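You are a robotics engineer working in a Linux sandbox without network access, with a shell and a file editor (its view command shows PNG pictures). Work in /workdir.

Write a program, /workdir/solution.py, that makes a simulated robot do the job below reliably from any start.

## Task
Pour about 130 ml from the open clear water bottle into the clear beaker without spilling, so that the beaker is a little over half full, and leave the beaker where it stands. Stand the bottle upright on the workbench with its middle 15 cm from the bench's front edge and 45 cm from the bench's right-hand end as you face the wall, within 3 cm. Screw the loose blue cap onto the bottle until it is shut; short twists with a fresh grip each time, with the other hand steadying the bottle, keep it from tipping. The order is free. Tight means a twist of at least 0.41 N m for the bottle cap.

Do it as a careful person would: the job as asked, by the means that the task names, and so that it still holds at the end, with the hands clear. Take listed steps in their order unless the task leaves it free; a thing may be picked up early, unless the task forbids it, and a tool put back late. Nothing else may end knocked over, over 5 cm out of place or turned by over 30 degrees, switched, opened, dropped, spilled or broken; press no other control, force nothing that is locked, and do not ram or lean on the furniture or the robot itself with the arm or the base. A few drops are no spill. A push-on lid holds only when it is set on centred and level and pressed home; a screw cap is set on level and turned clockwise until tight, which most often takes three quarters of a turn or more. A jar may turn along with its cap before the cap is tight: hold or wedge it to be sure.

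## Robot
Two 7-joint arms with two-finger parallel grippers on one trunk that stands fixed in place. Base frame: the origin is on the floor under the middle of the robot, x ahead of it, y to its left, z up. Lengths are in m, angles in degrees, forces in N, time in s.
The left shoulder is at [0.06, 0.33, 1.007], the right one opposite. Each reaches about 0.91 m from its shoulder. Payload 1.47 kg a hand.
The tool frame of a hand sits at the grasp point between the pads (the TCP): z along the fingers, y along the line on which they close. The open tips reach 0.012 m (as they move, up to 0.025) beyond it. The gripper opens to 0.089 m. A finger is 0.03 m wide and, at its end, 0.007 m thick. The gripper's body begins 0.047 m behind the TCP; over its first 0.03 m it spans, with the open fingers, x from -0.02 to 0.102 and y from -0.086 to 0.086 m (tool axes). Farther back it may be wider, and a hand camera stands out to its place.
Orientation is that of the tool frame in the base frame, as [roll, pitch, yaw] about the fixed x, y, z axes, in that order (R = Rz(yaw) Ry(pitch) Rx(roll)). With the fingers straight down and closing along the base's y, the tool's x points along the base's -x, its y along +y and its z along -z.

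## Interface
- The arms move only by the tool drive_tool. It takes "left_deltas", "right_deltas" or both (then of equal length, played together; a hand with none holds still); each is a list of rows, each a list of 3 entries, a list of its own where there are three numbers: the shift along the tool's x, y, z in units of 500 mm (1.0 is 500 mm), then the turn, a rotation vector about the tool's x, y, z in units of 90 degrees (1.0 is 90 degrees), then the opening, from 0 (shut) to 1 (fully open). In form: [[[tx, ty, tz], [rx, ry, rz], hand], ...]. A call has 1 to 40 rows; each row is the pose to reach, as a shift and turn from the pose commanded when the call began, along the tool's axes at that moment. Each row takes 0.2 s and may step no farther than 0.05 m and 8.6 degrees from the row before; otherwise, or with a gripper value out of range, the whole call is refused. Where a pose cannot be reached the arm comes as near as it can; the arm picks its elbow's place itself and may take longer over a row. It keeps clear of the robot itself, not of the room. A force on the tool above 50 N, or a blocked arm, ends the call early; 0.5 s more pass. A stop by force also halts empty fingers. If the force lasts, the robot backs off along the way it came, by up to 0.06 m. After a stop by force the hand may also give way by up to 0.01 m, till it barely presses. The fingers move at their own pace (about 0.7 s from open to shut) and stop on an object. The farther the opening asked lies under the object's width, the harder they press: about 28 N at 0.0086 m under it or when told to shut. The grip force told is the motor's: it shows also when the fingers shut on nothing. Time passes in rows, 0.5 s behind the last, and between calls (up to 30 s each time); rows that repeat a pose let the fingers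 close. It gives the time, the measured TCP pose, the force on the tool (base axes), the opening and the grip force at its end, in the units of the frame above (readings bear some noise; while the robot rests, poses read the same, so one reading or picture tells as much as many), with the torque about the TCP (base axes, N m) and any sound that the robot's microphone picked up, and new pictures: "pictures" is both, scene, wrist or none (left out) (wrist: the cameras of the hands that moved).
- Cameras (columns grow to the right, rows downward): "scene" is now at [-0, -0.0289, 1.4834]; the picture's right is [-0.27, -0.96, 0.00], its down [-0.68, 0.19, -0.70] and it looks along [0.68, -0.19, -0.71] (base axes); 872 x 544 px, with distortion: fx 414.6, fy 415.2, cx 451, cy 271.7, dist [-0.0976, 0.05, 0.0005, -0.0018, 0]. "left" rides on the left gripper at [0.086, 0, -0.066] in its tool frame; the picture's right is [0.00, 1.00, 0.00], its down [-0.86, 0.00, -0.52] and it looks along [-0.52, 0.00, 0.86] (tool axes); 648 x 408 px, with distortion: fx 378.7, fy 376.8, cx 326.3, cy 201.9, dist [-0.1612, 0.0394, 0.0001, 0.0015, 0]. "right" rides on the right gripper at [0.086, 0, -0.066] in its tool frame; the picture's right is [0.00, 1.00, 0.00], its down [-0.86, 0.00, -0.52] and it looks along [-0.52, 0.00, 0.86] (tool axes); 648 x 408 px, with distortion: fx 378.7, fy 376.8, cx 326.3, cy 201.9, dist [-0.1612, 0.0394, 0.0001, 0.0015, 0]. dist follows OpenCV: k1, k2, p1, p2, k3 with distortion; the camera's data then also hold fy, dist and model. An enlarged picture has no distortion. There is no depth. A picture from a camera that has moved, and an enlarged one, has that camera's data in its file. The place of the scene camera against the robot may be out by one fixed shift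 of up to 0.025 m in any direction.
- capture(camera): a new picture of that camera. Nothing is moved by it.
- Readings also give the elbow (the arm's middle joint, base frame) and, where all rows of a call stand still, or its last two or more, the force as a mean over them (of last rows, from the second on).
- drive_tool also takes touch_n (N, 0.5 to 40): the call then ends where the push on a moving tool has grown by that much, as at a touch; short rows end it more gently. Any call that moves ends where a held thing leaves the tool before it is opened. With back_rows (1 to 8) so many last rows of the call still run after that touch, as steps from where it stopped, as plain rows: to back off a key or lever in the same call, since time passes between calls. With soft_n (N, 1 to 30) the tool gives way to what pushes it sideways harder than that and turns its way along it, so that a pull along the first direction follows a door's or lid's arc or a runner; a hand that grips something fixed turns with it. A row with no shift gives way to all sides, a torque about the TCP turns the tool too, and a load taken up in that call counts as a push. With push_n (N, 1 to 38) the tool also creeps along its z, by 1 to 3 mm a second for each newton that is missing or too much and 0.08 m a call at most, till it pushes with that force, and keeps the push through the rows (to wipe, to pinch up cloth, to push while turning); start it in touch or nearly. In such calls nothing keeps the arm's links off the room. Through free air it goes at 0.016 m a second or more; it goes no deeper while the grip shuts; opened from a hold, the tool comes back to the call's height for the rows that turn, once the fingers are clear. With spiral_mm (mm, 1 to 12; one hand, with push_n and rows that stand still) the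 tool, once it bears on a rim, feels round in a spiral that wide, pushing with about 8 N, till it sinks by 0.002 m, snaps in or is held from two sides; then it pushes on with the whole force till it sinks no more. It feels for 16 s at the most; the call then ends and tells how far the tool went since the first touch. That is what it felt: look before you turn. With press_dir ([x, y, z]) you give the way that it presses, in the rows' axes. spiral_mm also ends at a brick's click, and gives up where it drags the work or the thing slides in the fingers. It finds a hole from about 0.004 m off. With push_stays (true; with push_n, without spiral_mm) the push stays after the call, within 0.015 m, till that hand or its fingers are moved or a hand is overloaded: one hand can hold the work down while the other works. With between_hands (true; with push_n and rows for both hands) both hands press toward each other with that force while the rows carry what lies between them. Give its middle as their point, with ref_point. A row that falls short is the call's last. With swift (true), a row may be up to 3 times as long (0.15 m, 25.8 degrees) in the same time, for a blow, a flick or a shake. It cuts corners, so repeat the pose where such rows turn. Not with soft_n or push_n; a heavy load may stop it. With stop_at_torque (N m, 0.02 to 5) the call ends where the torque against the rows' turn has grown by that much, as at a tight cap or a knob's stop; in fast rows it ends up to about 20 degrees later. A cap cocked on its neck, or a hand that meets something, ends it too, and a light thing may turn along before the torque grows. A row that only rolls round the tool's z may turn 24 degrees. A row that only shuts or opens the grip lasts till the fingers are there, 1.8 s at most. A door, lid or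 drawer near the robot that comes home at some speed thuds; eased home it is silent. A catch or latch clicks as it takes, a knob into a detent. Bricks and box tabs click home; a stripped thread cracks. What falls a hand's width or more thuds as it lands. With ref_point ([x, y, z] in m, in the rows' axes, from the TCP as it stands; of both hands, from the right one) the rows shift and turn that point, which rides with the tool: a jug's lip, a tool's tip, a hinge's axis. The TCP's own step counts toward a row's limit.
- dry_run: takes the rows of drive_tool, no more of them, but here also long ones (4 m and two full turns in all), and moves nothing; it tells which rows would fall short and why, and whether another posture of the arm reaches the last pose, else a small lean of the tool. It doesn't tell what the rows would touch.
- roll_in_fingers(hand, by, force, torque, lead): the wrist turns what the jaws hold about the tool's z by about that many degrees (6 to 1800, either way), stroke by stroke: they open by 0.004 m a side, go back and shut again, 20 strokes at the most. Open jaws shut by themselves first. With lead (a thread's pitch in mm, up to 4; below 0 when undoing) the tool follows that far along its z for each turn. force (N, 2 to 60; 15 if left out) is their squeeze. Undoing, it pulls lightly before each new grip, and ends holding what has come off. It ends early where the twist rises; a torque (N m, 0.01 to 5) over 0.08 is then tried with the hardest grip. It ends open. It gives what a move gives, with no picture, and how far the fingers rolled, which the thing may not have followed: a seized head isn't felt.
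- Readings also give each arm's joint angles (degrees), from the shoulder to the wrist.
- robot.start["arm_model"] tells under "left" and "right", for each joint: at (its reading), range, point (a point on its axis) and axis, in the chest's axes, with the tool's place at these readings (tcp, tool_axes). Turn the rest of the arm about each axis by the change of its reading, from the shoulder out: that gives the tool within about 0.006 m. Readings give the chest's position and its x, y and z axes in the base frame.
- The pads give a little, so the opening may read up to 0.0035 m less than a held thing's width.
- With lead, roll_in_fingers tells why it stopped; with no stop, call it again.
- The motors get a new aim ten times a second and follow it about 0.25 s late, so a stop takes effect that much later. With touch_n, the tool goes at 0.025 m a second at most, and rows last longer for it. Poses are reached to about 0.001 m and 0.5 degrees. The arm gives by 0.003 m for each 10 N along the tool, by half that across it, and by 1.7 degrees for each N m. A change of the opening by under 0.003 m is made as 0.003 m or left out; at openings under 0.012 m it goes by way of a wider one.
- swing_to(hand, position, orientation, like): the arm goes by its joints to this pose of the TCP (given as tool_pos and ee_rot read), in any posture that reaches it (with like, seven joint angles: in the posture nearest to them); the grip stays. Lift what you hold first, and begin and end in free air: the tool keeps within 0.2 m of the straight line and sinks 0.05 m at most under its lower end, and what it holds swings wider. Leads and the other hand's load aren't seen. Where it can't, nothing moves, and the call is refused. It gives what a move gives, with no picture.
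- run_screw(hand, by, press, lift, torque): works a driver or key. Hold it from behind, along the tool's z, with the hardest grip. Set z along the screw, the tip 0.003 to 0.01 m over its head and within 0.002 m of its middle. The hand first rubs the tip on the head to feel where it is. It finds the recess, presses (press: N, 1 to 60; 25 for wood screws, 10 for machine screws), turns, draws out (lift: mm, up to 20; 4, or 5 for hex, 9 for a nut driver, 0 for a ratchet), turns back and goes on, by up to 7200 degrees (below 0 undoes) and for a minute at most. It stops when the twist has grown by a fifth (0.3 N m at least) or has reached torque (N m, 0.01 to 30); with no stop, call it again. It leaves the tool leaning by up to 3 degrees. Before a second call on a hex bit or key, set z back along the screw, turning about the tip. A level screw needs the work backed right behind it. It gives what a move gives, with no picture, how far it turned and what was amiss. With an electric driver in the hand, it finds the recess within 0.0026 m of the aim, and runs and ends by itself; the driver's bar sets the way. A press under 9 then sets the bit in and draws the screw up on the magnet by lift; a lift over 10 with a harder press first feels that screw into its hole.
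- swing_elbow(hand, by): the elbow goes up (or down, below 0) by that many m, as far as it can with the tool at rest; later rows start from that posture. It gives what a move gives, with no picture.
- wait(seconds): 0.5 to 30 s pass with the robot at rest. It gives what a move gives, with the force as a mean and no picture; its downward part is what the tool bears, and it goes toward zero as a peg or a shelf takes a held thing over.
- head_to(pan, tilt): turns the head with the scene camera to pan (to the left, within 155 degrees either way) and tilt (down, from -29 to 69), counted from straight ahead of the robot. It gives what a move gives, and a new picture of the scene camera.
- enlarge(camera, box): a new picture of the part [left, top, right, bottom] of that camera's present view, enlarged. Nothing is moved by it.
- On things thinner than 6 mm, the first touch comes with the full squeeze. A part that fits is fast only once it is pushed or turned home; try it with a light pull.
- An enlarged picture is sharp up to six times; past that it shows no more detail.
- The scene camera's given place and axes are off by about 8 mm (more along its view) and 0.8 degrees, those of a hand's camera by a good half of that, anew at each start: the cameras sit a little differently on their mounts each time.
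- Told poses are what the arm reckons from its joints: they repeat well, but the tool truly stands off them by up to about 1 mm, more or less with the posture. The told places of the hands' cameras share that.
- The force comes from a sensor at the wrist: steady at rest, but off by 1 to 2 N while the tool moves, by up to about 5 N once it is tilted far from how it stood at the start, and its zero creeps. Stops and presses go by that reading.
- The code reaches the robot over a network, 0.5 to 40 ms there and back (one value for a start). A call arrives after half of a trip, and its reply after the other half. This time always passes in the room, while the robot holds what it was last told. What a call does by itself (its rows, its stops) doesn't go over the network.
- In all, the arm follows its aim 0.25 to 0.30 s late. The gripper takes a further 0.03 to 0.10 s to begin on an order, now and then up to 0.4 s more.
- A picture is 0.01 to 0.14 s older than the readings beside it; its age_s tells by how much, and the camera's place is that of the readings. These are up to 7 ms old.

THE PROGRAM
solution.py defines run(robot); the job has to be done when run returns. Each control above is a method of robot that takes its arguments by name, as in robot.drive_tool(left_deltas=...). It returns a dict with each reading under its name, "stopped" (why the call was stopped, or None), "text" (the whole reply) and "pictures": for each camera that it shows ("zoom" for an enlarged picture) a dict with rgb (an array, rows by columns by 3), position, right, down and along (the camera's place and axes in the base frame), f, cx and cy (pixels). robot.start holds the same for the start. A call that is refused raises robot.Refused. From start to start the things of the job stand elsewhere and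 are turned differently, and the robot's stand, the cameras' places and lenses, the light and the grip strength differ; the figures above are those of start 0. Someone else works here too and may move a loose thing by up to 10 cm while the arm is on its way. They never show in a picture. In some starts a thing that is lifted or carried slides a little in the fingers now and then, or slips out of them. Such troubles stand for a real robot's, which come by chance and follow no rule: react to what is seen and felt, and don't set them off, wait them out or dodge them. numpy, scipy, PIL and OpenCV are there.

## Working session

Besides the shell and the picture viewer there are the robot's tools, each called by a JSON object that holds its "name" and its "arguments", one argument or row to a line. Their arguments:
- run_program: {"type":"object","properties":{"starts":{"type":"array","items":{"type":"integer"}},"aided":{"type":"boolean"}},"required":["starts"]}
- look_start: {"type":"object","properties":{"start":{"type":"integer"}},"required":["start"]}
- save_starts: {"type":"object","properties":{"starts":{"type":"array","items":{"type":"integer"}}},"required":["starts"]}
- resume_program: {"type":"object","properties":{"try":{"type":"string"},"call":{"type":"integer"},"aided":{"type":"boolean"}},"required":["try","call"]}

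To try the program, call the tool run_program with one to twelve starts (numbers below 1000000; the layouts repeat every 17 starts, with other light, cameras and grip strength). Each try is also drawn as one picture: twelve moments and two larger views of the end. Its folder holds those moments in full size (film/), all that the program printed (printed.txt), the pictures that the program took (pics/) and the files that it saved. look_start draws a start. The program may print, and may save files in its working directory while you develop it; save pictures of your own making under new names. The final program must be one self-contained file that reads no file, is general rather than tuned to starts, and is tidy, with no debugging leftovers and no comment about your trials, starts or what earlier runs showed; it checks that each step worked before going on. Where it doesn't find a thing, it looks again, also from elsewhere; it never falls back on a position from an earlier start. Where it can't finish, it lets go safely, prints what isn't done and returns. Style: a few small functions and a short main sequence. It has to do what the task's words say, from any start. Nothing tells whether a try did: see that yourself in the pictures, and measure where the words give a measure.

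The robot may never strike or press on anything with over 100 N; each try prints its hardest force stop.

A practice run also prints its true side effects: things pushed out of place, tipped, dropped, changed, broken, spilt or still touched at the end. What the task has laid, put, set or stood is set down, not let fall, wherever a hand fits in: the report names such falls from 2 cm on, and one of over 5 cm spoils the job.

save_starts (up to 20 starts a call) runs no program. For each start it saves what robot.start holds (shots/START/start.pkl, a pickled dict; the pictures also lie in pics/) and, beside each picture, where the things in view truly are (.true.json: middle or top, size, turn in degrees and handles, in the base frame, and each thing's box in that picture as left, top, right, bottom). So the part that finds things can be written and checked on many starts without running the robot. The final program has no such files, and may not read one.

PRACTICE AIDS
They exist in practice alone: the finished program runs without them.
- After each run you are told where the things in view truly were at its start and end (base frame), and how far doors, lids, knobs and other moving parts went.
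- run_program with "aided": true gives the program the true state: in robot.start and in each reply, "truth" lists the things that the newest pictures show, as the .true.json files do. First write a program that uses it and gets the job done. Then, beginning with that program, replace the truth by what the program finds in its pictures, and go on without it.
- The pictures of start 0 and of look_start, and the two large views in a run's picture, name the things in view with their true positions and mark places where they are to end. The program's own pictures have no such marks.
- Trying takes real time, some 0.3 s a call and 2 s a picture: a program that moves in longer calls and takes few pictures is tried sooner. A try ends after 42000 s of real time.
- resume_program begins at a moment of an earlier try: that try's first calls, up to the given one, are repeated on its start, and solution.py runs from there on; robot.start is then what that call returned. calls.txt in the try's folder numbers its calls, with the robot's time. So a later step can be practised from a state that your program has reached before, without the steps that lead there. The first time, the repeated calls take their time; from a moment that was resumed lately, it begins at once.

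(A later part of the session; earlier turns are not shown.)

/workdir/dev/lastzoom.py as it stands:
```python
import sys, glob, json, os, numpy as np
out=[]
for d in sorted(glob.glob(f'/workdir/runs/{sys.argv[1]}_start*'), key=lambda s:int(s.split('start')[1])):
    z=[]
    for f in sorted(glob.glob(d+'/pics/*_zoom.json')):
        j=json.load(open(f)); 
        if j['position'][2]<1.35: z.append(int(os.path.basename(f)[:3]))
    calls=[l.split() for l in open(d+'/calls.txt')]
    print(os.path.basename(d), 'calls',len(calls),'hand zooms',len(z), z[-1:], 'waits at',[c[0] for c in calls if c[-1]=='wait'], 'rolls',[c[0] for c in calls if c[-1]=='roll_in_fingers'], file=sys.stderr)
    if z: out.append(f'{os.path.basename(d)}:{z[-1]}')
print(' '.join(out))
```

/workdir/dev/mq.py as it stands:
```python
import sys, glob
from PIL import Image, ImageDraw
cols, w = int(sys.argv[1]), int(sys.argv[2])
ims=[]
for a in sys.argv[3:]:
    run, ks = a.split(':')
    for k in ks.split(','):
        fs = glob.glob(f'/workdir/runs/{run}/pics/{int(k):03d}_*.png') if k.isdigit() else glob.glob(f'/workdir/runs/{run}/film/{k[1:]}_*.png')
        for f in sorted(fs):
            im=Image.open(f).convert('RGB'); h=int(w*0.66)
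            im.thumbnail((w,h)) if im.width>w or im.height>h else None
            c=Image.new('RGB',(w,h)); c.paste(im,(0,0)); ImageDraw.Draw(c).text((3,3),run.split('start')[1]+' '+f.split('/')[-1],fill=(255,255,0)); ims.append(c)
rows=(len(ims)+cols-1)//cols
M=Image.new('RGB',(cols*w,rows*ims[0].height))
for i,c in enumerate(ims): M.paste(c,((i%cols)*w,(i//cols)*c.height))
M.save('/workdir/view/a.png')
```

{"name": "run_program", "arguments": {
  "starts": [31443]
}}

```text
start 31443: the program ran to its end; ended at 300 s after 195 calls; force stops 0; side effects: none; picture: runs/037_start31443/film.png
truly, at the start (base frame, m): water bottle middle [0.577, 0.016, 0.944], turned 70.0 degrees; beaker middle [0.723, -0.22, 0.893], turned -139.0 degrees; workbench middle [0.9, 0.7, 0.425], turned -90.0 degrees
truly, at the end (base frame, m): water bottle middle [0.65, 0.163, 0.944], turned 82.0 degrees; beaker middle [0.723, -0.22, 0.893], turned -139.0 degrees; workbench middle [0.9, 0.7, 0.425], turned -90.0 degrees; bottle cap middle [0.65, 0.163, 1.033], turned -54.0 degrees
truly, parts that move: solder spool turns from 0 (shut) to 360 (open) degrees: -0 at the start, -0 to -0 on the way, -0 at the end; right bay's plus spring slides from 0 (shut) to 2 (open) mm: -0 at the start, -0 to -0 on the way, -0 at the end; left bay's plus spring slides from 0 (shut) to 2 (open) mm: -0 at the start, -0 to -0 on the way, -0 at the end; temperature dial turns from -100 (shut) to 100 (open) degrees: 0 at the start, 0 to 0 on the way, 0 at the end; servo tester switch turns from -12 (shut) to 12 (open) degrees: -12 at the start, -12 to -12 on the way, -12 at the end; servo tester dial turns from -90 (shut) to 90 (open) degrees: 0 at the start, 0 to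 0 on the way, 0 at the end; encoder knob turns from 0 (shut) to 360 (open) degrees: 0 at the start, 0 to 0 on the way, 0 at the end; station switch turns from -12 (shut) to 12 (open) degrees: -12 at the start, -12 to -12 on the way, -12 at the end
Done: about 133 ml poured, the cap tight and the bottle at its place.
```

```bash
cd /workdir; awk '{printf "%s:%s:%s ", $1, $2, substr($4,1,7)} NR%8==0{print ""}' runs/037_start31443/calls.txt | sed -n 12,30p
```

```text
89:84.7:drive_t 90:88.6:drive_t 91:88.7:enlarge 92:94.7:drive_t 93:94.7:dry_run 94:98.7:drive_t 95:98.7:capture 96:100.7:drive_t 
97:100.8:capture 98:102.2:drive_t 99:104.2:drive_t 100:105.6:drive_t 101:107.3:drive_t 102:110.2:drive_t 103:111.8:drive_t 104:114.8:drive_t 
105:117.9:drive_t 106:118.0:enlarge 107:118.1:dry_run 108:121.7:drive_t 109:121.7:capture 110:123.8:drive_t 111:123.8:capture 112:125.2:drive_t 
113:127.2:drive_t 114:129.2:drive_t 115:130.9:drive_t 116:132.3:drive_t 117:132.3:dry_run 118:133.7:drive_t 119:141.7:drive_t 120:144.1:drive_t 
121:150.3:drive_t 122:151.4:drive_t 123:152.8:drive_t 124:155.3:drive_t 125:157.5:drive_t 126:157.6:capture 127:157.8:dry_run 128:159.8:drive_t 
129:159.8:capture 130:162.7:drive_t 131:164.1:drive_t 132:166.5:drive_t 133:168.3:drive_t 134:170.6:drive_t 135:174.0:drive_t 136:174.1:enlarge 
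137:175.7:wait 138:176.8:drive_t 139:177.9:drive_t 140:180.5:drive_t 141:182.7:drive_t 142:186.9:drive_t 143:190.8:drive_t 144:190.9:capture 
145:191.2:dry_run 146:193.2:drive_t 147:193.2:capture 148:196.1:drive_t 149:198.1:drive_t 150:198.1:dry_run 151:201.5:drive_t 152:201.5:capture 
153:203.5:drive_t 154:203.6:capture 155:205.0:drive_t 156:207.0:drive_t 157:208.4:drive_t 158:210.1:drive_t 159:211.5:drive_t 160:212.6:drive_t 
161:213.7:drive_t 162:216.3:drive_t 163:218.5:drive_t 164:218.5:capture 165:218.9:dry_run 166:220.8:drive_t 167:220.9:capture 168:223.8:drive_t 
169:225.2:drive_t 170:231.1:drive_t 171:235.5:drive_t 172:235.5:capture 173:238.0:drive_t 174:240.0:drive_t 175:241.0:drive_t 176:242.2:drive_t 
177:243.6:drive_t 178:270.2:roll_in 179:271.5:drive_t 180:273.3:drive_t 181:276.1:drive_t 182:277.7:drive_t 183:277.7:capture 184:281.3:drive_t 
185:281.4:dry_run 186:282.9:drive_t 187:285.3:drive_t 188:287.7:drive_t 189:288.9:drive_t 190:290.0:drive_t 191:292.6:drive_t 192:294.4:drive_t 
193:294.4:capture 194:296.3:drive_t 195:300.1:drive_t 
```

View /workdir/runs/037_start31443/film.png

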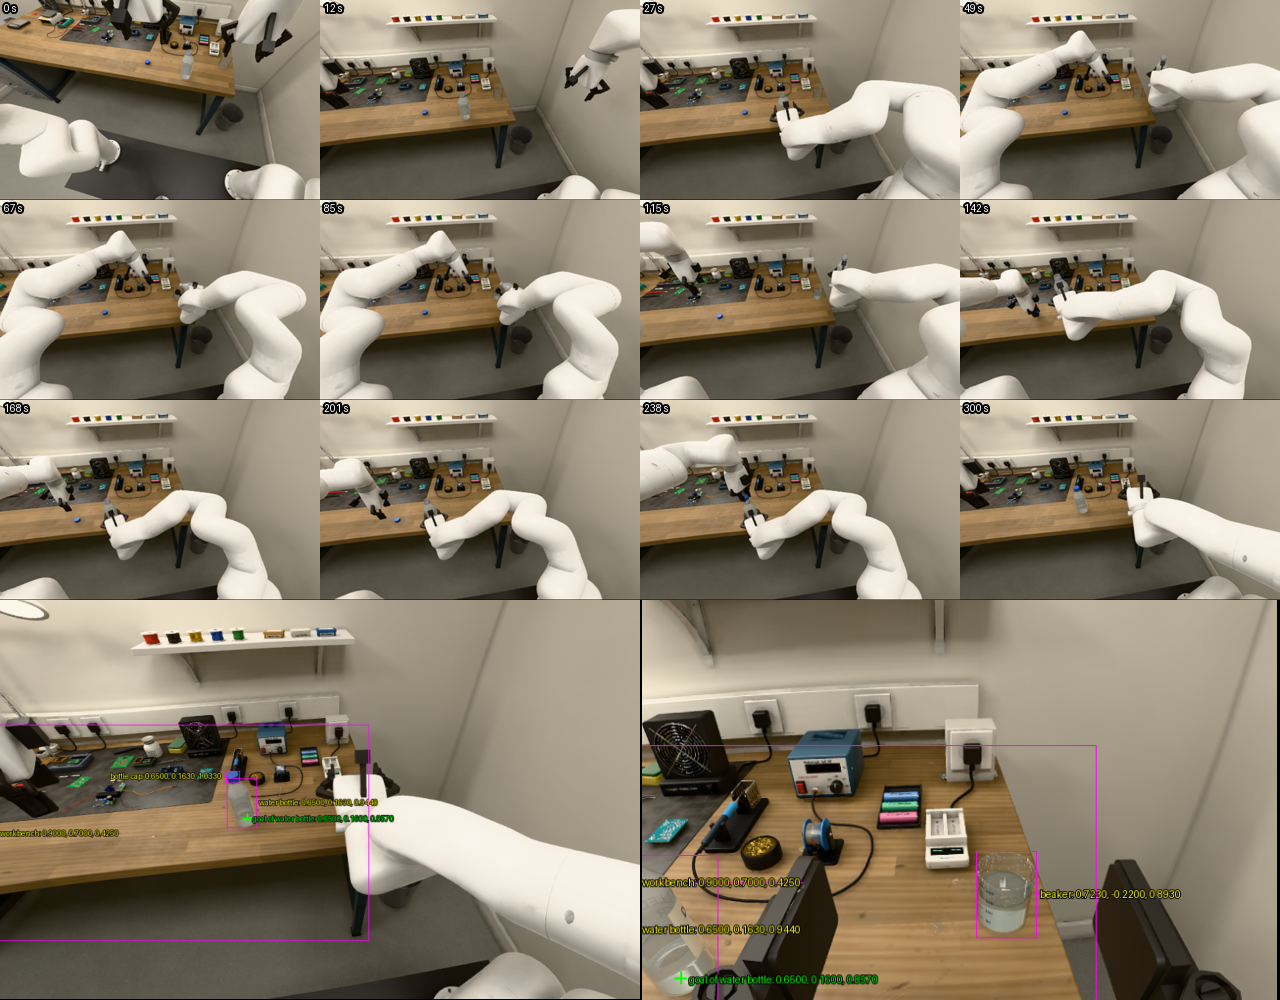

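{"name": "run_program", "arguments": {
  "starts": [42001,42104,42207,42310,42413,42516,42619,42722,42825,42928,43031,43134]
}}

```text
start 42001: the program ran to its end; ended at 210 s after 140 calls; force stops 0; side effects: none; picture: runs/038_start42001/film.png
truly, at the start (base frame, m): water bottle middle [0.648, -0.049, 0.944], turned 20.0 degrees; beaker middle [0.762, -0.151, 0.893], turned 26.0 degrees; workbench middle [0.95, 0.65, 0.425], turned -90.0 degrees
truly, at the end (base frame, m): water bottle middle [0.704, 0.112, 0.944], turned 25.0 degrees; beaker middle [0.762, -0.151, 0.893], turned 26.0 degrees; workbench middle [0.95, 0.65, 0.425], turned -90.0 degrees; bottle cap middle [0.704, 0.112, 1.034], turned -42.0 degrees
truly, parts that move: solder spool turns from 0 (shut) to 360 (open) degrees: -0 at the start, -0 to -0 on the way, -0 at the end; left bay's plus spring slides from 0 (shut) to 2 (open) mm: -0 at the start, -0 to -0 on the way, -0 at the end; right bay's plus spring slides from 0 (shut) to 2 (open) mm: -0 at the start, -0 to -0 on the way, -0 at the end; servo tester switch turns from -12 (shut) to 12 (open) degrees: -12 at the start, -12 to -12 on the way, -12 at the end; encoder knob turns from 0 (shut) to 360 (open) degrees: 0 at the start, 0 to 0 on the way, 0 at the end; station switch turns from -12 (shut) to 12 (open) degrees: -12 at the start, -12 to -12 on the way, -12 at the end; temperature dial turns from -100 (shut) to 100 (open) degrees: 0 at the start, 0 to 0 on the way, 0 at the end
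Done: about 130 ml poured, the cap tight and the bottle at its place.

start 42104: the program ran to its end; ended at 424 s after 240 calls; force stops 0; side effects: none; picture: runs/038_start42104/film.png
truly, at the start (base frame, m): water bottle middle [0.592, -0.069, 0.944], turned 151.0 degrees; beaker middle [0.603, -0.229, 0.893], turned -138.0 degrees; workbench middle [0.95, 0.6, 0.425], turned -90.0 degrees
truly, at the end (base frame, m): water bottle middle [0.698, 0.064, 0.944], turned 148.0 degrees; beaker middle [0.603, -0.229, 0.893], turned -138.0 degrees; workbench middle [0.95, 0.6, 0.425], turned -90.0 degrees; bottle cap middle [0.698, 0.064, 1.033], turned 64.0 degrees
truly, parts that move: solder spool turns from 0 (shut) to 360 (open) degrees: -0 at the start, -0 to -0 on the way, -0 at the end; servo tester switch turns from -12 (shut) to 12 (open) degrees: -12 at the start, -12 to -12 on the way, -12 at the end; servo tester dial turns from -90 (shut) to 90 (open) degrees: 0 at the start, 0 to 0 on the way, 0 at the end; station switch turns from -12 (shut) to 12 (open) degrees: -12 at the start, -12 to -12 on the way, -12 at the end
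Done: about 128 ml poured, the cap tight and the bottle at its place.

start 42207: the program ran to its end; ended at 431 s after 240 calls; force stops 0; side effects: none; picture: runs/038_start42207/film.png
truly, at the start (base frame, m): water bottle middle [0.613, -0.03, 0.944], turned 162.0 degrees; beaker middle [0.75, -0.158, 0.893], turned -4.0 degrees; workbench middle [0.95, 0.65, 0.425], turned -90.0 degrees
truly, at the end (base frame, m): water bottle middle [0.701, 0.113, 0.944], turned 175.0 degrees; beaker middle [0.75, -0.158, 0.893], turned -4.0 degrees; workbench middle [0.95, 0.65, 0.425], turned -90.0 degrees; bottle cap middle [0.701, 0.113, 1.034], turned -24.0 degrees
truly, parts that move: solder spool turns from 0 (shut) to 360 (open) degrees: -0 at the start, -0 to -0 on the way, -0 at the end; temperature dial turns from -100 (shut) to 100 (open) degrees: 0 at the start, 0 to 0 on the way, 0 at the end; right bay's plus spring slides from 0 (shut) to 2 (open) mm: -0 at the start, -0 to -0 on the way, -0 at the end; left bay's plus spring slides from 0 (shut) to 2 (open) mm: -0 at the start, -0 to -0 on the way, -0 at the end; servo tester switch turns from -12 (shut) to 12 (open) degrees: -12 at the start, -12 to -12 on the way, -12 at the end; encoder knob turns from 0 (shut) to 360 (open) degrees: 0 at the start, 0 to 0 on the way, 0 at the end; station switch turns from -12 (shut) to 12 (open) degrees: -12 at the start, -12 to -12 on the way, -12 at the end
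Done: about 129 ml poured, the cap tight and the bottle at its place.

start 42310: the program ran to its end; ended at 236 s after 153 calls; force stops 0; side effects: none; picture: runs/038_start42310/film.png
truly, at the start (base frame, m): water bottle middle [0.612, 0.031, 0.944], turned -126.0 degrees; beaker middle [0.583, -0.072, 0.893], turned 24.0 degrees; workbench middle [0.9, 0.7, 0.425], turned -90.0 degrees
truly, at the end (base frame, m): water bottle middle [0.649, 0.161, 0.944], turned -120.0 degrees; beaker middle [0.583, -0.072, 0.893], turned 24.0 degrees; workbench middle [0.9, 0.7, 0.425], turned -90.0 degrees; bottle cap middle [0.649, 0.161, 1.034], turned -41.0 degrees
truly, parts that move: solder spool turns from 0 (shut) to 360 (open) degrees: -0 at the start, -0 to -0 on the way, -0 at the end; left bay's plus spring slides from 0 (shut) to 2 (open) mm: -0 at the start, -0 to -0 on the way, -0 at the end; servo tester switch turns from -12 (shut) to 12 (open) degrees: -12 at the start, -12 to -12 on the way, -12 at the end; servo tester dial turns from -90 (shut) to 90 (open) degrees: 0 at the start, 0 to 0 on the way, 0 at the end; encoder knob turns from 0 (shut) to 360 (open) degrees: 0 at the start, 0 to 0 on the way, 0 at the end; station switch turns from -12 (shut) to 12 (open) degrees: -12 at the start, -12 to -12 on the way, -12 at the end
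Done: about 127 ml poured, the cap tight and the bottle at its place.

start 42413: the program ran to its end; ended at 218 s after 138 calls; force stops 0; side effects: none; picture: runs/038_start42413/film.png
truly, at the start (base frame, m): water bottle middle [0.728, 0.005, 0.944], turned 170.0 degrees; beaker middle [0.633, -0.193, 0.893], turned 178.0 degrees; workbench middle [0.95, 0.65, 0.425], turned -90.0 degrees
truly, at the end (base frame, m): water bottle middle [0.7, 0.112, 0.944], turned 175.0 degrees; beaker middle [0.633, -0.193, 0.893], turned 178.0 degrees; workbench middle [0.95, 0.65, 0.425], turned -90.0 degrees; bottle cap middle [0.7, 0.112, 1.034], turned -39.0 degrees
truly, parts that move: solder spool turns from 0 (shut) to 360 (open) degrees: -0 at the start, -0 to -0 on the way, -0 at the end; temperature dial turns from -100 (shut) to 100 (open) degrees: 0 at the start, 0 to 0 on the way, 0 at the end; left bay's plus spring slides from 0 (shut) to 2 (open) mm: -0 at the start, -0 to -0 on the way, -0 at the end; right bay's plus spring slides from 0 (shut) to 2 (open) mm: -0 at the start, -0 to -0 on the way, -0 at the end; servo tester switch turns from -12 (shut) to 12 (open) degrees: -12 at the start, -12 to -12 on the way, -12 at the end; servo tester dial turns from -90 (shut) to 90 (open) degrees: 0 at the start, 0 to 0 on the way, 0 at the end; station switch turns from -12 (shut) to 12 (open) degrees: -12 at the start, -12 to -12 on the way, -12 at the end; encoder knob turns from 0 (shut) to 360 (open) degrees: 0 at the start, 0 to 0 on the way, 0 at the end
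Done: about 129 ml poured, the cap tight and the bottle at its place.

start 42516: the program ran to its end; ended at 354 s after 212 calls; force stops 0; side effects: none; picture: runs/038_start42516/film.png
truly, at the start (base frame, m): water bottle middle [0.663, 0.074, 0.944], turned -43.0 degrees; beaker middle [0.633, -0.19, 0.893], turned -120.0 degrees; workbench middle [0.95, 0.7, 0.425], turned -90.0 degrees
truly, at the end (base frame, m): water bottle middle [0.7, 0.163, 0.944], turned -32.0 degrees; beaker middle [0.633, -0.19, 0.893], turned -120.0 degrees; workbench middle [0.95, 0.7, 0.425], turned -90.0 degrees; bottle cap middle [0.7, 0.163, 1.034], turned -36.0 degrees
truly, parts that move: solder spool turns from 0 (shut) to 360 (open) degrees: -0 at the start, -0 to -0 on the way, -0 at the end; left bay's plus spring slides from 0 (shut) to 2 (open) mm: -0 at the start, -0 to -0 on the way, -0 at the end; right bay's plus spring slides from 0 (shut) to 2 (open) mm: -0 at the start, -0 to -0 on the way, -0 at the end; servo tester switch turns from -12 (shut) to 12 (open) degrees: -12 at the start, -12 to -12 on the way, -12 at the end; servo tester dial turns from -90 (shut) to 90 (open) degrees: 0 at the start, 0 to 0 on the way, 0 at the end; encoder knob turns from 0 (shut) to 360 (open) degrees: 0 at the start, 0 to 0 on the way, 0 at the end; station switch turns from -12 (shut) to 12 (open) degrees: -12 at the start, -12 to -12 on the way, -12 at the end; temperature dial turns from -100 (shut) to 100 (open) degrees: 0 at the start, 0 to 0 on the way, 0 at the end
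Done: about 131 ml poured, the cap tight and the bottle at its place.

start 42619: the program ran to its end; ended at 221 s after 146 calls; force stops 0; side effects: none; picture: runs/038_start42619/film.png
truly, at the start (base frame, m): water bottle middle [0.599, 0.051, 0.944], turned 29.0 degrees; beaker middle [0.607, -0.21, 0.893], turned 145.0 degrees; workbench middle [0.95, 0.7, 0.425], turned -90.0 degrees
truly, at the end (base frame, m): water bottle middle [0.699, 0.161, 0.944], turned 28.0 degrees; beaker middle [0.607, -0.21, 0.893], turned 145.0 degrees; workbench middle [0.95, 0.7, 0.425], turned -90.0 degrees; bottle cap middle [0.699, 0.161, 1.034], turned -41.0 degrees
truly, parts that move: solder spool turns from 0 (shut) to 360 (open) degrees: -0 at the start, -0 to -0 on the way, -0 at the end; left bay's plus spring slides from 0 (shut) to 2 (open) mm: -0 at the start, -0 to -0 on the way, -0 at the end; servo tester switch turns from -12 (shut) to 12 (open) degrees: -12 at the start, -12 to -12 on the way, -12 at the end; servo tester dial turns from -90 (shut) to 90 (open) degrees: 0 at the start, 0 to 0 on the way, 0 at the end; encoder knob turns from 0 (shut) to 360 (open) degrees: 0 at the start, 0 to 0 on the way, 0 at the end; station switch turns from -12 (shut) to 12 (open) degrees: -12 at the start, -12 to -12 on the way, -12 at the end
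Done: about 135 ml poured, the cap tight and the bottle at its place.

start 42722: the program ran to its end; ended at 239 s after 154 calls; force stops 0; side effects: none; picture: runs/038_start42722/film.png
truly, at the start (base frame, m): water bottle middle [0.593, -0.046, 0.944], turned 149.0 degrees; beaker middle [0.62, -0.341, 0.893], turned 40.0 degrees; workbench middle [0.9, 0.6, 0.425], turned -90.0 degrees
truly, at the end (base frame, m): water bottle middle [0.655, 0.063, 0.944], turned 144.0 degrees; beaker middle [0.62, -0.341, 0.893], turned 40.0 degrees; workbench middle [0.9, 0.6, 0.425], turned -90.0 degrees; bottle cap middle [0.655, 0.063, 1.034], turned -89.0 degrees
truly, parts that move: solder spool turns from 0 (shut) to 360 (open) degrees: -0 at the start, -0 to -0 on the way, -0 at the end; left bay's plus spring slides from 0 (shut) to 2 (open) mm: -0 at the start, -0 to -0 on the way, -0 at the end; right bay's plus spring slides from 0 (shut) to 2 (open) mm: -0 at the start, -0 to -0 on the way, -0 at the end; servo tester switch turns from -12 (shut) to 12 (open) degrees: -12 at the start, -12 to -12 on the way, -12 at the end; servo tester dial turns from -90 (shut) to 90 (open) degrees: 0 at the start, 0 to 0 on the way, 0 at the end; station switch turns from -12 (shut) to 12 (open) degrees: -12 at the start, -12 to -12 on the way, -12 at the end; temperature dial turns from -100 (shut) to 100 (open) degrees: 0 at the start, 0 to 0 on the way, 0 at the end
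Done: about 130 ml poured, the cap tight and the bottle at its place.

start 42825: the program ran to its end; ended at 216 s after 138 calls; force stops 0; side effects: none; picture: runs/038_start42825/film.png
truly, at the start (base frame, m): water bottle middle [0.682, 0.008, 0.944], turned 44.0 degrees; beaker middle [0.647, -0.109, 0.893], turned -79.0 degrees; workbench middle [0.95, 0.65, 0.425], turned -90.0 degrees
truly, at the end (base frame, m): water bottle middle [0.697, 0.117, 0.944], turned 75.0 degrees; beaker middle [0.647, -0.109, 0.893], turned -79.0 degrees; workbench middle [0.95, 0.65, 0.425], turned -90.0 degrees; bottle cap middle [0.697, 0.117, 1.034], turned -42.0 degrees
truly, parts that move: solder spool turns from 0 (shut) to 360 (open) degrees: -0 at the start, -0 to -0 on the way, -0 at the end; temperature dial turns from -100 (shut) to 100 (open) degrees: 0 at the start, 0 to 0 on the way, 0 at the end; left bay's plus spring slides from 0 (shut) to 2 (open) mm: -0 at the start, -0 to -0 on the way, -0 at the end; servo tester switch turns from -12 (shut) to 12 (open) degrees: -12 at the start, -12 to -12 on the way, -12 at the end; servo tester dial turns from -90 (shut) to 90 (open) degrees: 0 at the start, 0 to 0 on the way, 0 at the end; encoder knob turns from 0 (shut) to 360 (open) degrees: 0 at the start, 0 to 0 on the way, 0 at the end; station switch turns from -12 (shut) to 12 (open) degrees: -12 at the start, -12 to -12 on the way, -12 at the end
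Done: about 129 ml poured, the cap tight and the bottle at its place.

start 42928: the program ran to its end; ended at 215 s after 138 calls; force stops 0; side effects: none; picture: runs/038_start42928/film.png
truly, at the start (base frame, m): water bottle middle [0.612, -0.022, 0.944], turned -17.0 degrees; beaker middle [0.608, -0.163, 0.893], turned -117.0 degrees; workbench middle [0.95, 0.6, 0.425], turned -90.0 degrees
truly, at the end (base frame, m): water bottle middle [0.701, 0.063, 0.944], turned -15.0 degrees; beaker middle [0.608, -0.163, 0.893], turned -117.0 degrees; workbench middle [0.95, 0.6, 0.425], turned -90.0 degrees; bottle cap middle [0.701, 0.063, 1.034], turned -47.0 degrees
truly, parts that move: solder spool turns from 0 (shut) to 360 (open) degrees: -0 at the start, -0 to -0 on the way, -0 at the end; right bay's plus spring slides from 0 (shut) to 2 (open) mm: -0 at the start, -0 to -0 on the way, -0 at the end; left bay's plus spring slides from 0 (shut) to 2 (open) mm: -0 at the start, -0 to -0 on the way, -0 at the end; servo tester switch turns from -12 (shut) to 12 (open) degrees: -12 at the start, -12 to -12 on the way, -12 at the end; servo tester dial turns from -90 (shut) to 90 (open) degrees: 0 at the start, 0 to 0 on the way, 0 at the end; station switch turns from -12 (shut) to 12 (open) degrees: -12 at the start, -12 to -12 on the way, -12 at the end; temperature dial turns from -100 (shut) to 100 (open) degrees: 0 at the start, 0 to 0 on the way, 0 at the end
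Done: about 130 ml poured, the cap tight and the bottle at its place.

start 43031: the program ran to its end; ended at 224 s after 142 calls; force stops 0; side effects: none; picture: runs/038_start43031/film.png
truly, at the start (base frame, m): water bottle middle [0.637, 0.009, 0.944], turned 95.0 degrees; beaker middle [0.827, -0.184, 0.893], turned -106.0 degrees; workbench middle [1.0, 0.7, 0.425], turned -90.0 degrees
truly, at the end (base frame, m): water bottle middle [0.753, 0.162, 0.944], turned 86.0 degrees; beaker middle [0.827, -0.184, 0.893], turned -106.0 degrees; workbench middle [1.0, 0.7, 0.425], turned -90.0 degrees; bottle cap middle [0.753, 0.162, 1.034], turned -38.0 degrees
truly, parts that move: solder spool turns from 0 (shut) to 360 (open) degrees: -0 at the start, -0 to -0 on the way, -0 at the end; right bay's plus spring slides from 0 (shut) to 2 (open) mm: -0 at the start, -0 to -0 on the way, -0 at the end; left bay's plus spring slides from 0 (shut) to 2 (open) mm: -0 at the start, -0 to -0 on the way, -0 at the end; servo tester switch turns from -12 (shut) to 12 (open) degrees: -12 at the start, -12 to -12 on the way, -12 at the end; encoder knob turns from 0 (shut) to 360 (open) degrees: 0 at the start, 0 to 0 on the way, 0 at the end; station switch turns from -12 (shut) to 12 (open) degrees: -12 at the start, -12 to -12 on the way, -12 at the end
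Done: about 130 ml poured, the cap tight and the bottle at its place.

start 43134: the program ran to its end; ended at 219 s after 139 calls; force stops 0; side effects: none; picture: runs/038_start43134/film.png
truly, at the start (base frame, m): water bottle middle [0.676, -0.047, 0.944], turned 179.0 degrees; beaker middle [0.679, -0.143, 0.893], turned -105.0 degrees; workbench middle [0.9, 0.65, 0.425], turned -90.0 degrees
truly, at the end (base frame, m): water bottle middle [0.652, 0.113, 0.944], turned -139.0 degrees; beaker middle [0.679, -0.143, 0.893], turned -105.0 degrees; workbench middle [0.9, 0.65, 0.425], turned -90.0 degrees; bottle cap middle [0.652, 0.113, 1.034], turned -44.0 degrees
truly, parts that move: solder spool turns from 0 (shut) to 360 (open) degrees: -0 at the start, -0 to -0 on the way, -0 at the end; temperature dial turns from -100 (shut) to 100 (open) degrees: 0 at the start, 0 to 0 on the way, 0 at the end; right bay's plus spring slides from 0 (shut) to 2 (open) mm: -0 at the start, -0 to -0 on the way, -0 at the end; left bay's plus spring slides from 0 (shut) to 2 (open) mm: -0 at the start, -0 to -0 on the way, -0 at the end; servo tester switch turns from -12 (shut) to 12 (open) degrees: -12 at the start, -12 to -12 on the way, -12 at the end; station switch turns from -12 (shut) to 12 (open) degrees: -12 at the start, -12 to -12 on the way, -12 at the end
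Done: about 128 ml poured, the cap tight and the bottle at its place.
```

```bash
cd /workdir; md5sum solution.py dev/final_d.py runs/038_start43134/solution.py; python dev/mq.py 4 470 $(python dev/lastzoom.py 038); cp view/a.png view/levels_038.png; python - <<'E'
import numpy as np
d={42001:((.704,.112),(.95,.65)),42104:((.698,.064),(.95,.6)),42207:((.701,.113),(.95,.65)),42310:((.649,.161),(.9,.7)),42413:((.7,.112),(.95,.65)),42516:((.7,.163),(.95,.7)),42619:((.699,.161),(.95,.7)),42722:((.655,.063),(.9,.6)),42825:((.697,.117),(.95,.65)),42928:((.701,.063),(.95,.6)),43031:((.753,.162),(1.,.7)),43134:((.652,.113),(.9,.65))}
print({s: round(1000*float(np.hypot(b[0]-(w[0]-.25), b[1]-(w[1]-.54))),1) for s,(b,w) in d.items()})
E
for s in 42104 42207 42516 42722; do echo "== $s"; awk '$1>88{printf "%s:%.0f:%s ", $1, $2, substr($4,1,4)}' runs/038_start$s/calls.txt | sed 's/:driv//g'; echo; ls runs/038_start$s/pics | grep png | awk -F_ '$1>100' | sed 's/.png//' | tr '\n' ' '; echo; done
```

```text
b6320304e2c385a948a5702520122516  solution.py
b6320304e2c385a948a5702520122516  dev/final_d.py
b6320304e2c385a948a5702520122516  runs/038_start43134/solution.py
{42001: 4.5, 42104: 4.5, 42207: 3.2, 42310: 1.4, 42413: 2.0, 42516: 3.0, 42619: 1.4, 42722: 5.8, 42825: 7.6, 42928: 3.2, 43031: 3.6, 43134: 3.6}
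== 42104
89:93 90:93:capt 91:95 92:95:capt 93:96 94:98 95:99 96:101 97:106 98:106:dry_ 99:107 100:115 101:117 102:124 103:125 104:126 105:129 106:131 107:131:capt 108:131:dry_ 109:133 110:133:capt 111:136 112:138 113:144 114:145 115:146 116:150 117:150:enla 118:152:wait 119:153 120:154 121:157 122:159 123:163 124:167 125:167:capt 126:167:dry_ 127:169 128:169:capt 129:172 130:174 131:179 132:187 133:187:dry_ 134:190 135:190:capt 136:193 137:193:capt 138:199 139:203 140:205 141:206 142:208 143:210 144:211 145:214 146:219 147:225 148:225:enla 149:225:enla 150:225:dry_ 151:229 152:229:capt 153:229:dry_ 154:230 155:230:capt 156:232 157:232:capt 158:233 159:235 160:237 161:238 162:243 163:248 164:251 165:252 166:253 167:255 168:257 169:259 170:260 171:262 172:266 173:268 174:269 175:270 176:272 177:272:capt 178:278 179:280 180:281 181:283 182:287 183:289 184:290 185:292 186:293 187:293:capt 188:298 189:298:dry_ 190:302 191:307 192:307:capt 193:309 194:309:capt 195:311 196:313 197:314 198:316 199:317 200:317:dry_ 201:318 202:326 203:329 204:336 205:337 206:338 207:341 208:343 209:343:capt 210:343:dry_ 211:345 212:345:capt 213:348 214:349 215:355 216:359 217:359:capt 218:362 219:364 220:365 221:366 222:367 223:393:roll 224:394 225:396 226:401 227:402 228:402:capt 229:406 230:406:dry_ 231:407 232:410 233:413 234:414 235:415 236:418 237:419 238:419:capt 239:421 240:424 
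102_left 105_left 125_right 128_right 136_zoom 146_right 149_right 158_left 160_left 174_zoom 175_zoom 178_left 181_left 183_left 206_left 217_left 223_left 225_left 242_right 245_right 251_left 263_left 274_right 
== 42207
89:88 90:88:enla 91:94 92:94:dry_ 93:99 94:99:capt 95:101 96:101:capt 97:102 98:104 99:106 100:108 101:112 102:112:dry_ 103:113 104:120 105:123 106:129 107:130 108:132 109:134 110:136 111:136:capt 112:137:dry_ 113:139 114:139:capt 115:142 116:144 117:150 118:152 119:154 120:158 121:158:enla 122:159:wait 123:160 124:162 125:164 126:167 127:171 128:175 129:175:capt 130:175:dry_ 131:177 132:177:capt 133:180 134:182 135:187 136:194 137:194:dry_ 138:198 139:198:capt 140:200 141:200:capt 142:201 143:203 144:205 145:207 146:212 147:215 148:216 149:220 150:224 151:229 152:229:enla 153:230:dry_ 154:233 155:233:capt 156:235 157:236:capt 158:237 159:239 160:241 161:243 162:248 163:252 164:255 165:256 166:257 167:259 168:261 169:263 170:265 171:266 172:271 173:273 174:274 175:275 176:277 177:277:capt 178:283 179:285 180:286 181:288 182:293 183:295 184:296 185:297 186:299 187:299:capt 188:303 189:303:dry_ 190:308 191:313 192:313:capt 193:315 194:315:capt 195:316 196:318 197:320 198:321 199:323 200:323:dry_ 201:324 202:332 203:334 204:340 205:342 206:343 207:345 208:348 209:348:capt 210:348:dry_ 211:350 212:350:capt 213:353 214:355 215:361 216:365 217:365:capt 218:368 219:370 220:371 221:372 222:374 223:391:roll 224:393 225:395 226:403 227:407 228:407:capt 229:411 230:411:dry_ 231:412 232:415 233:418 234:419 235:420 236:423 237:425 238:425:capt 239:427 240:431 
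102_zoom 107_left 110_left 129_right 132_right 141_zoom 151_right 154_right 163_left 165_left 179_zoom 182_left 184_left 207_left 218_left 224_left 226_left 243_right 246_right 252_left 264_left 275_right 
== 42516
89:98 90:98:capt 91:100 92:100:capt 93:101 94:103 95:105 96:106 97:109 98:110:dry_ 99:111 100:118 101:120 102:126 103:127 104:129 105:131 106:133 107:133:capt 108:133:dry_ 109:135 110:135:capt 111:138 112:140 113:146 114:148 115:149 116:153 117:153:enla 118:154:wait 119:155 120:156 121:159 122:161 123:165 124:169 125:169:capt 126:170:dry_ 127:172 128:172:capt 129:174 130:176 131:176:dry_ 132:180 133:180:capt 134:182 135:182:capt 136:183 137:185 138:187 139:188 140:193 141:198 142:200 143:201 144:203 145:204 146:207 147:209 148:210 149:212 150:216 151:218 152:219 153:221 154:222 155:222:capt 156:228 157:230 158:231 159:233 160:238 161:240 162:241 163:242 164:244 165:244:capt 166:247 167:247:dry_ 168:252 169:257 170:257:capt 171:259 172:259:capt 173:260 174:262 175:264 176:265 177:267 178:268 179:269 180:272 181:274 182:274:capt 183:274:dry_ 184:276 185:276:capt 186:279 187:280 188:286 189:291 190:291:capt 191:293 192:294 193:296 194:297 195:322:roll 196:324 197:326 198:330 199:331 200:332:capt 201:336 202:336:dry_ 203:337 204:339 205:342 206:343 207:344 208:346 209:348 210:348:capt 211:350 212:354 
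105_left 108_left 127_right 130_right 139_zoom 149_right 152_right 158_left 160_left 184_left 195_left 201_left 203_left 214_right 218_right 224_left 235_left 246_right 
== 42722
89:91 90:91:dry_ 91:96 92:96:capt 93:98 94:98:capt 95:99 96:101 97:102 98:104 99:106 100:109 101:113 102:113:enla 103:113:dry_ 104:118 105:118:capt 106:120 107:120:capt 108:121 109:123 110:124 111:126 112:130 113:130:dry_ 114:132 115:140 116:142 117:144 118:151 119:152 120:153 121:155 122:157 123:157:capt 124:158:dry_ 125:160 126:160:capt 127:163 128:164 129:170 130:174 131:174:capt 132:177 133:178 134:180 135:181 136:182 137:209:roll 138:210 139:212 140:216 141:218 142:218:capt 143:221 144:221:dry_ 145:223 146:226 147:228 148:229 149:230 150:233 151:234 152:234:capt 153:236 154:239 
105_left 108_left 118_zoom 121_left 124_left 143_right 147_right 153_left 166_left 178_right 038_start42001 calls 140 hand zooms 20 [99] waits at [] rolls ['123']
038_start42104 calls 240 hand zooms 20 [97] waits at ['118'] rolls ['223']
038_start42207 calls 240 hand zooms 21 [102] waits at ['122'] rolls ['223']
038_start42310 calls 153 hand zooms 20 [117] waits at [] rolls ['136']
038_start42413 calls 138 hand zooms 20 [100] waits at [] rolls ['121']
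038_start42516 calls 212 hand zooms 20 [100] waits at ['118'] rolls ['195']
038_start42619 calls 146 hand zooms 23 [108] waits at ['60'] rolls ['129']
038_start42722 calls 154 hand zooms 20 [100] waits at [] rolls ['137']
038_start42825 calls 138 hand zooms 20 [98] waits at [] rolls ['121']
038_start42928 calls 138 hand zooms 20 [97] waits at [] rolls ['121']
038_start43031 calls 142 hand zooms 20 [103] waits at [] rolls ['125']
038_start43134 calls 139 hand zooms 20 [98] waits at [] rolls ['122']
```

View /workdir/view/levels_038.png

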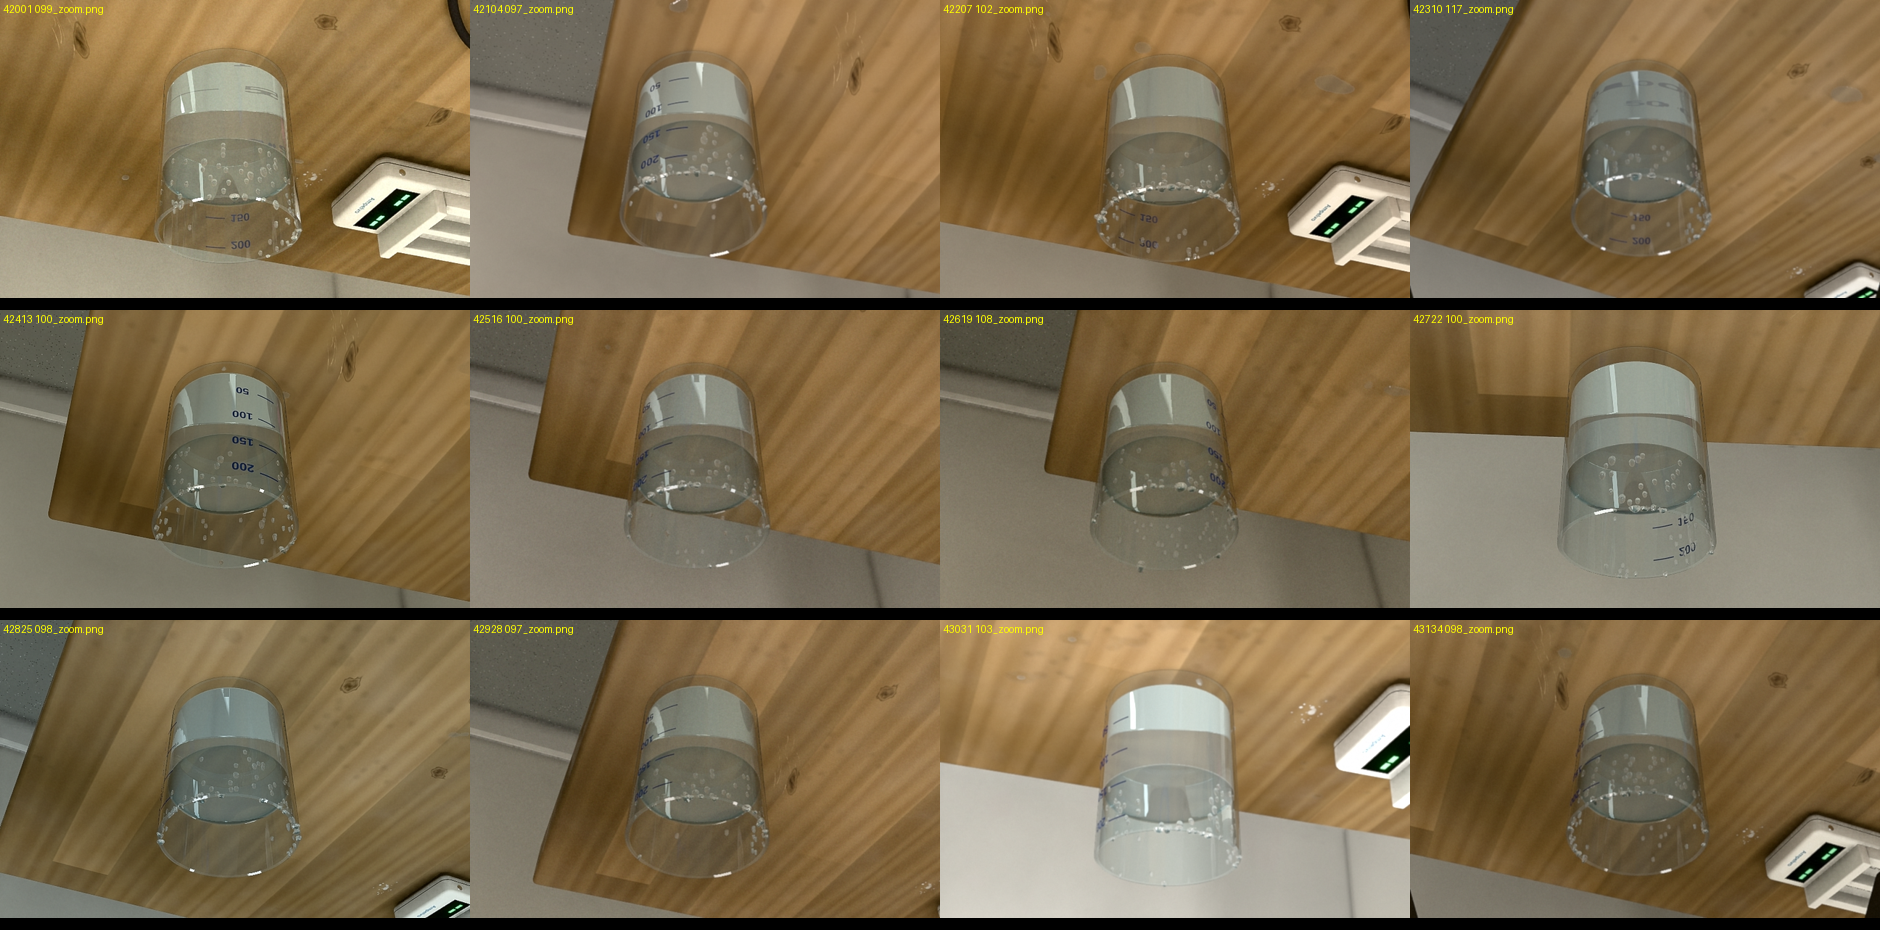

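```bash
cd /workdir; python dev/mq.py 4 470 038_start42104:136,160,174,183 038_start42207:141,165,179,184 038_start42516:139,160,203,235 038_start42722:108,118,124,166; cp view/a.png view/caps_038.png
```

```text
(no output)
```

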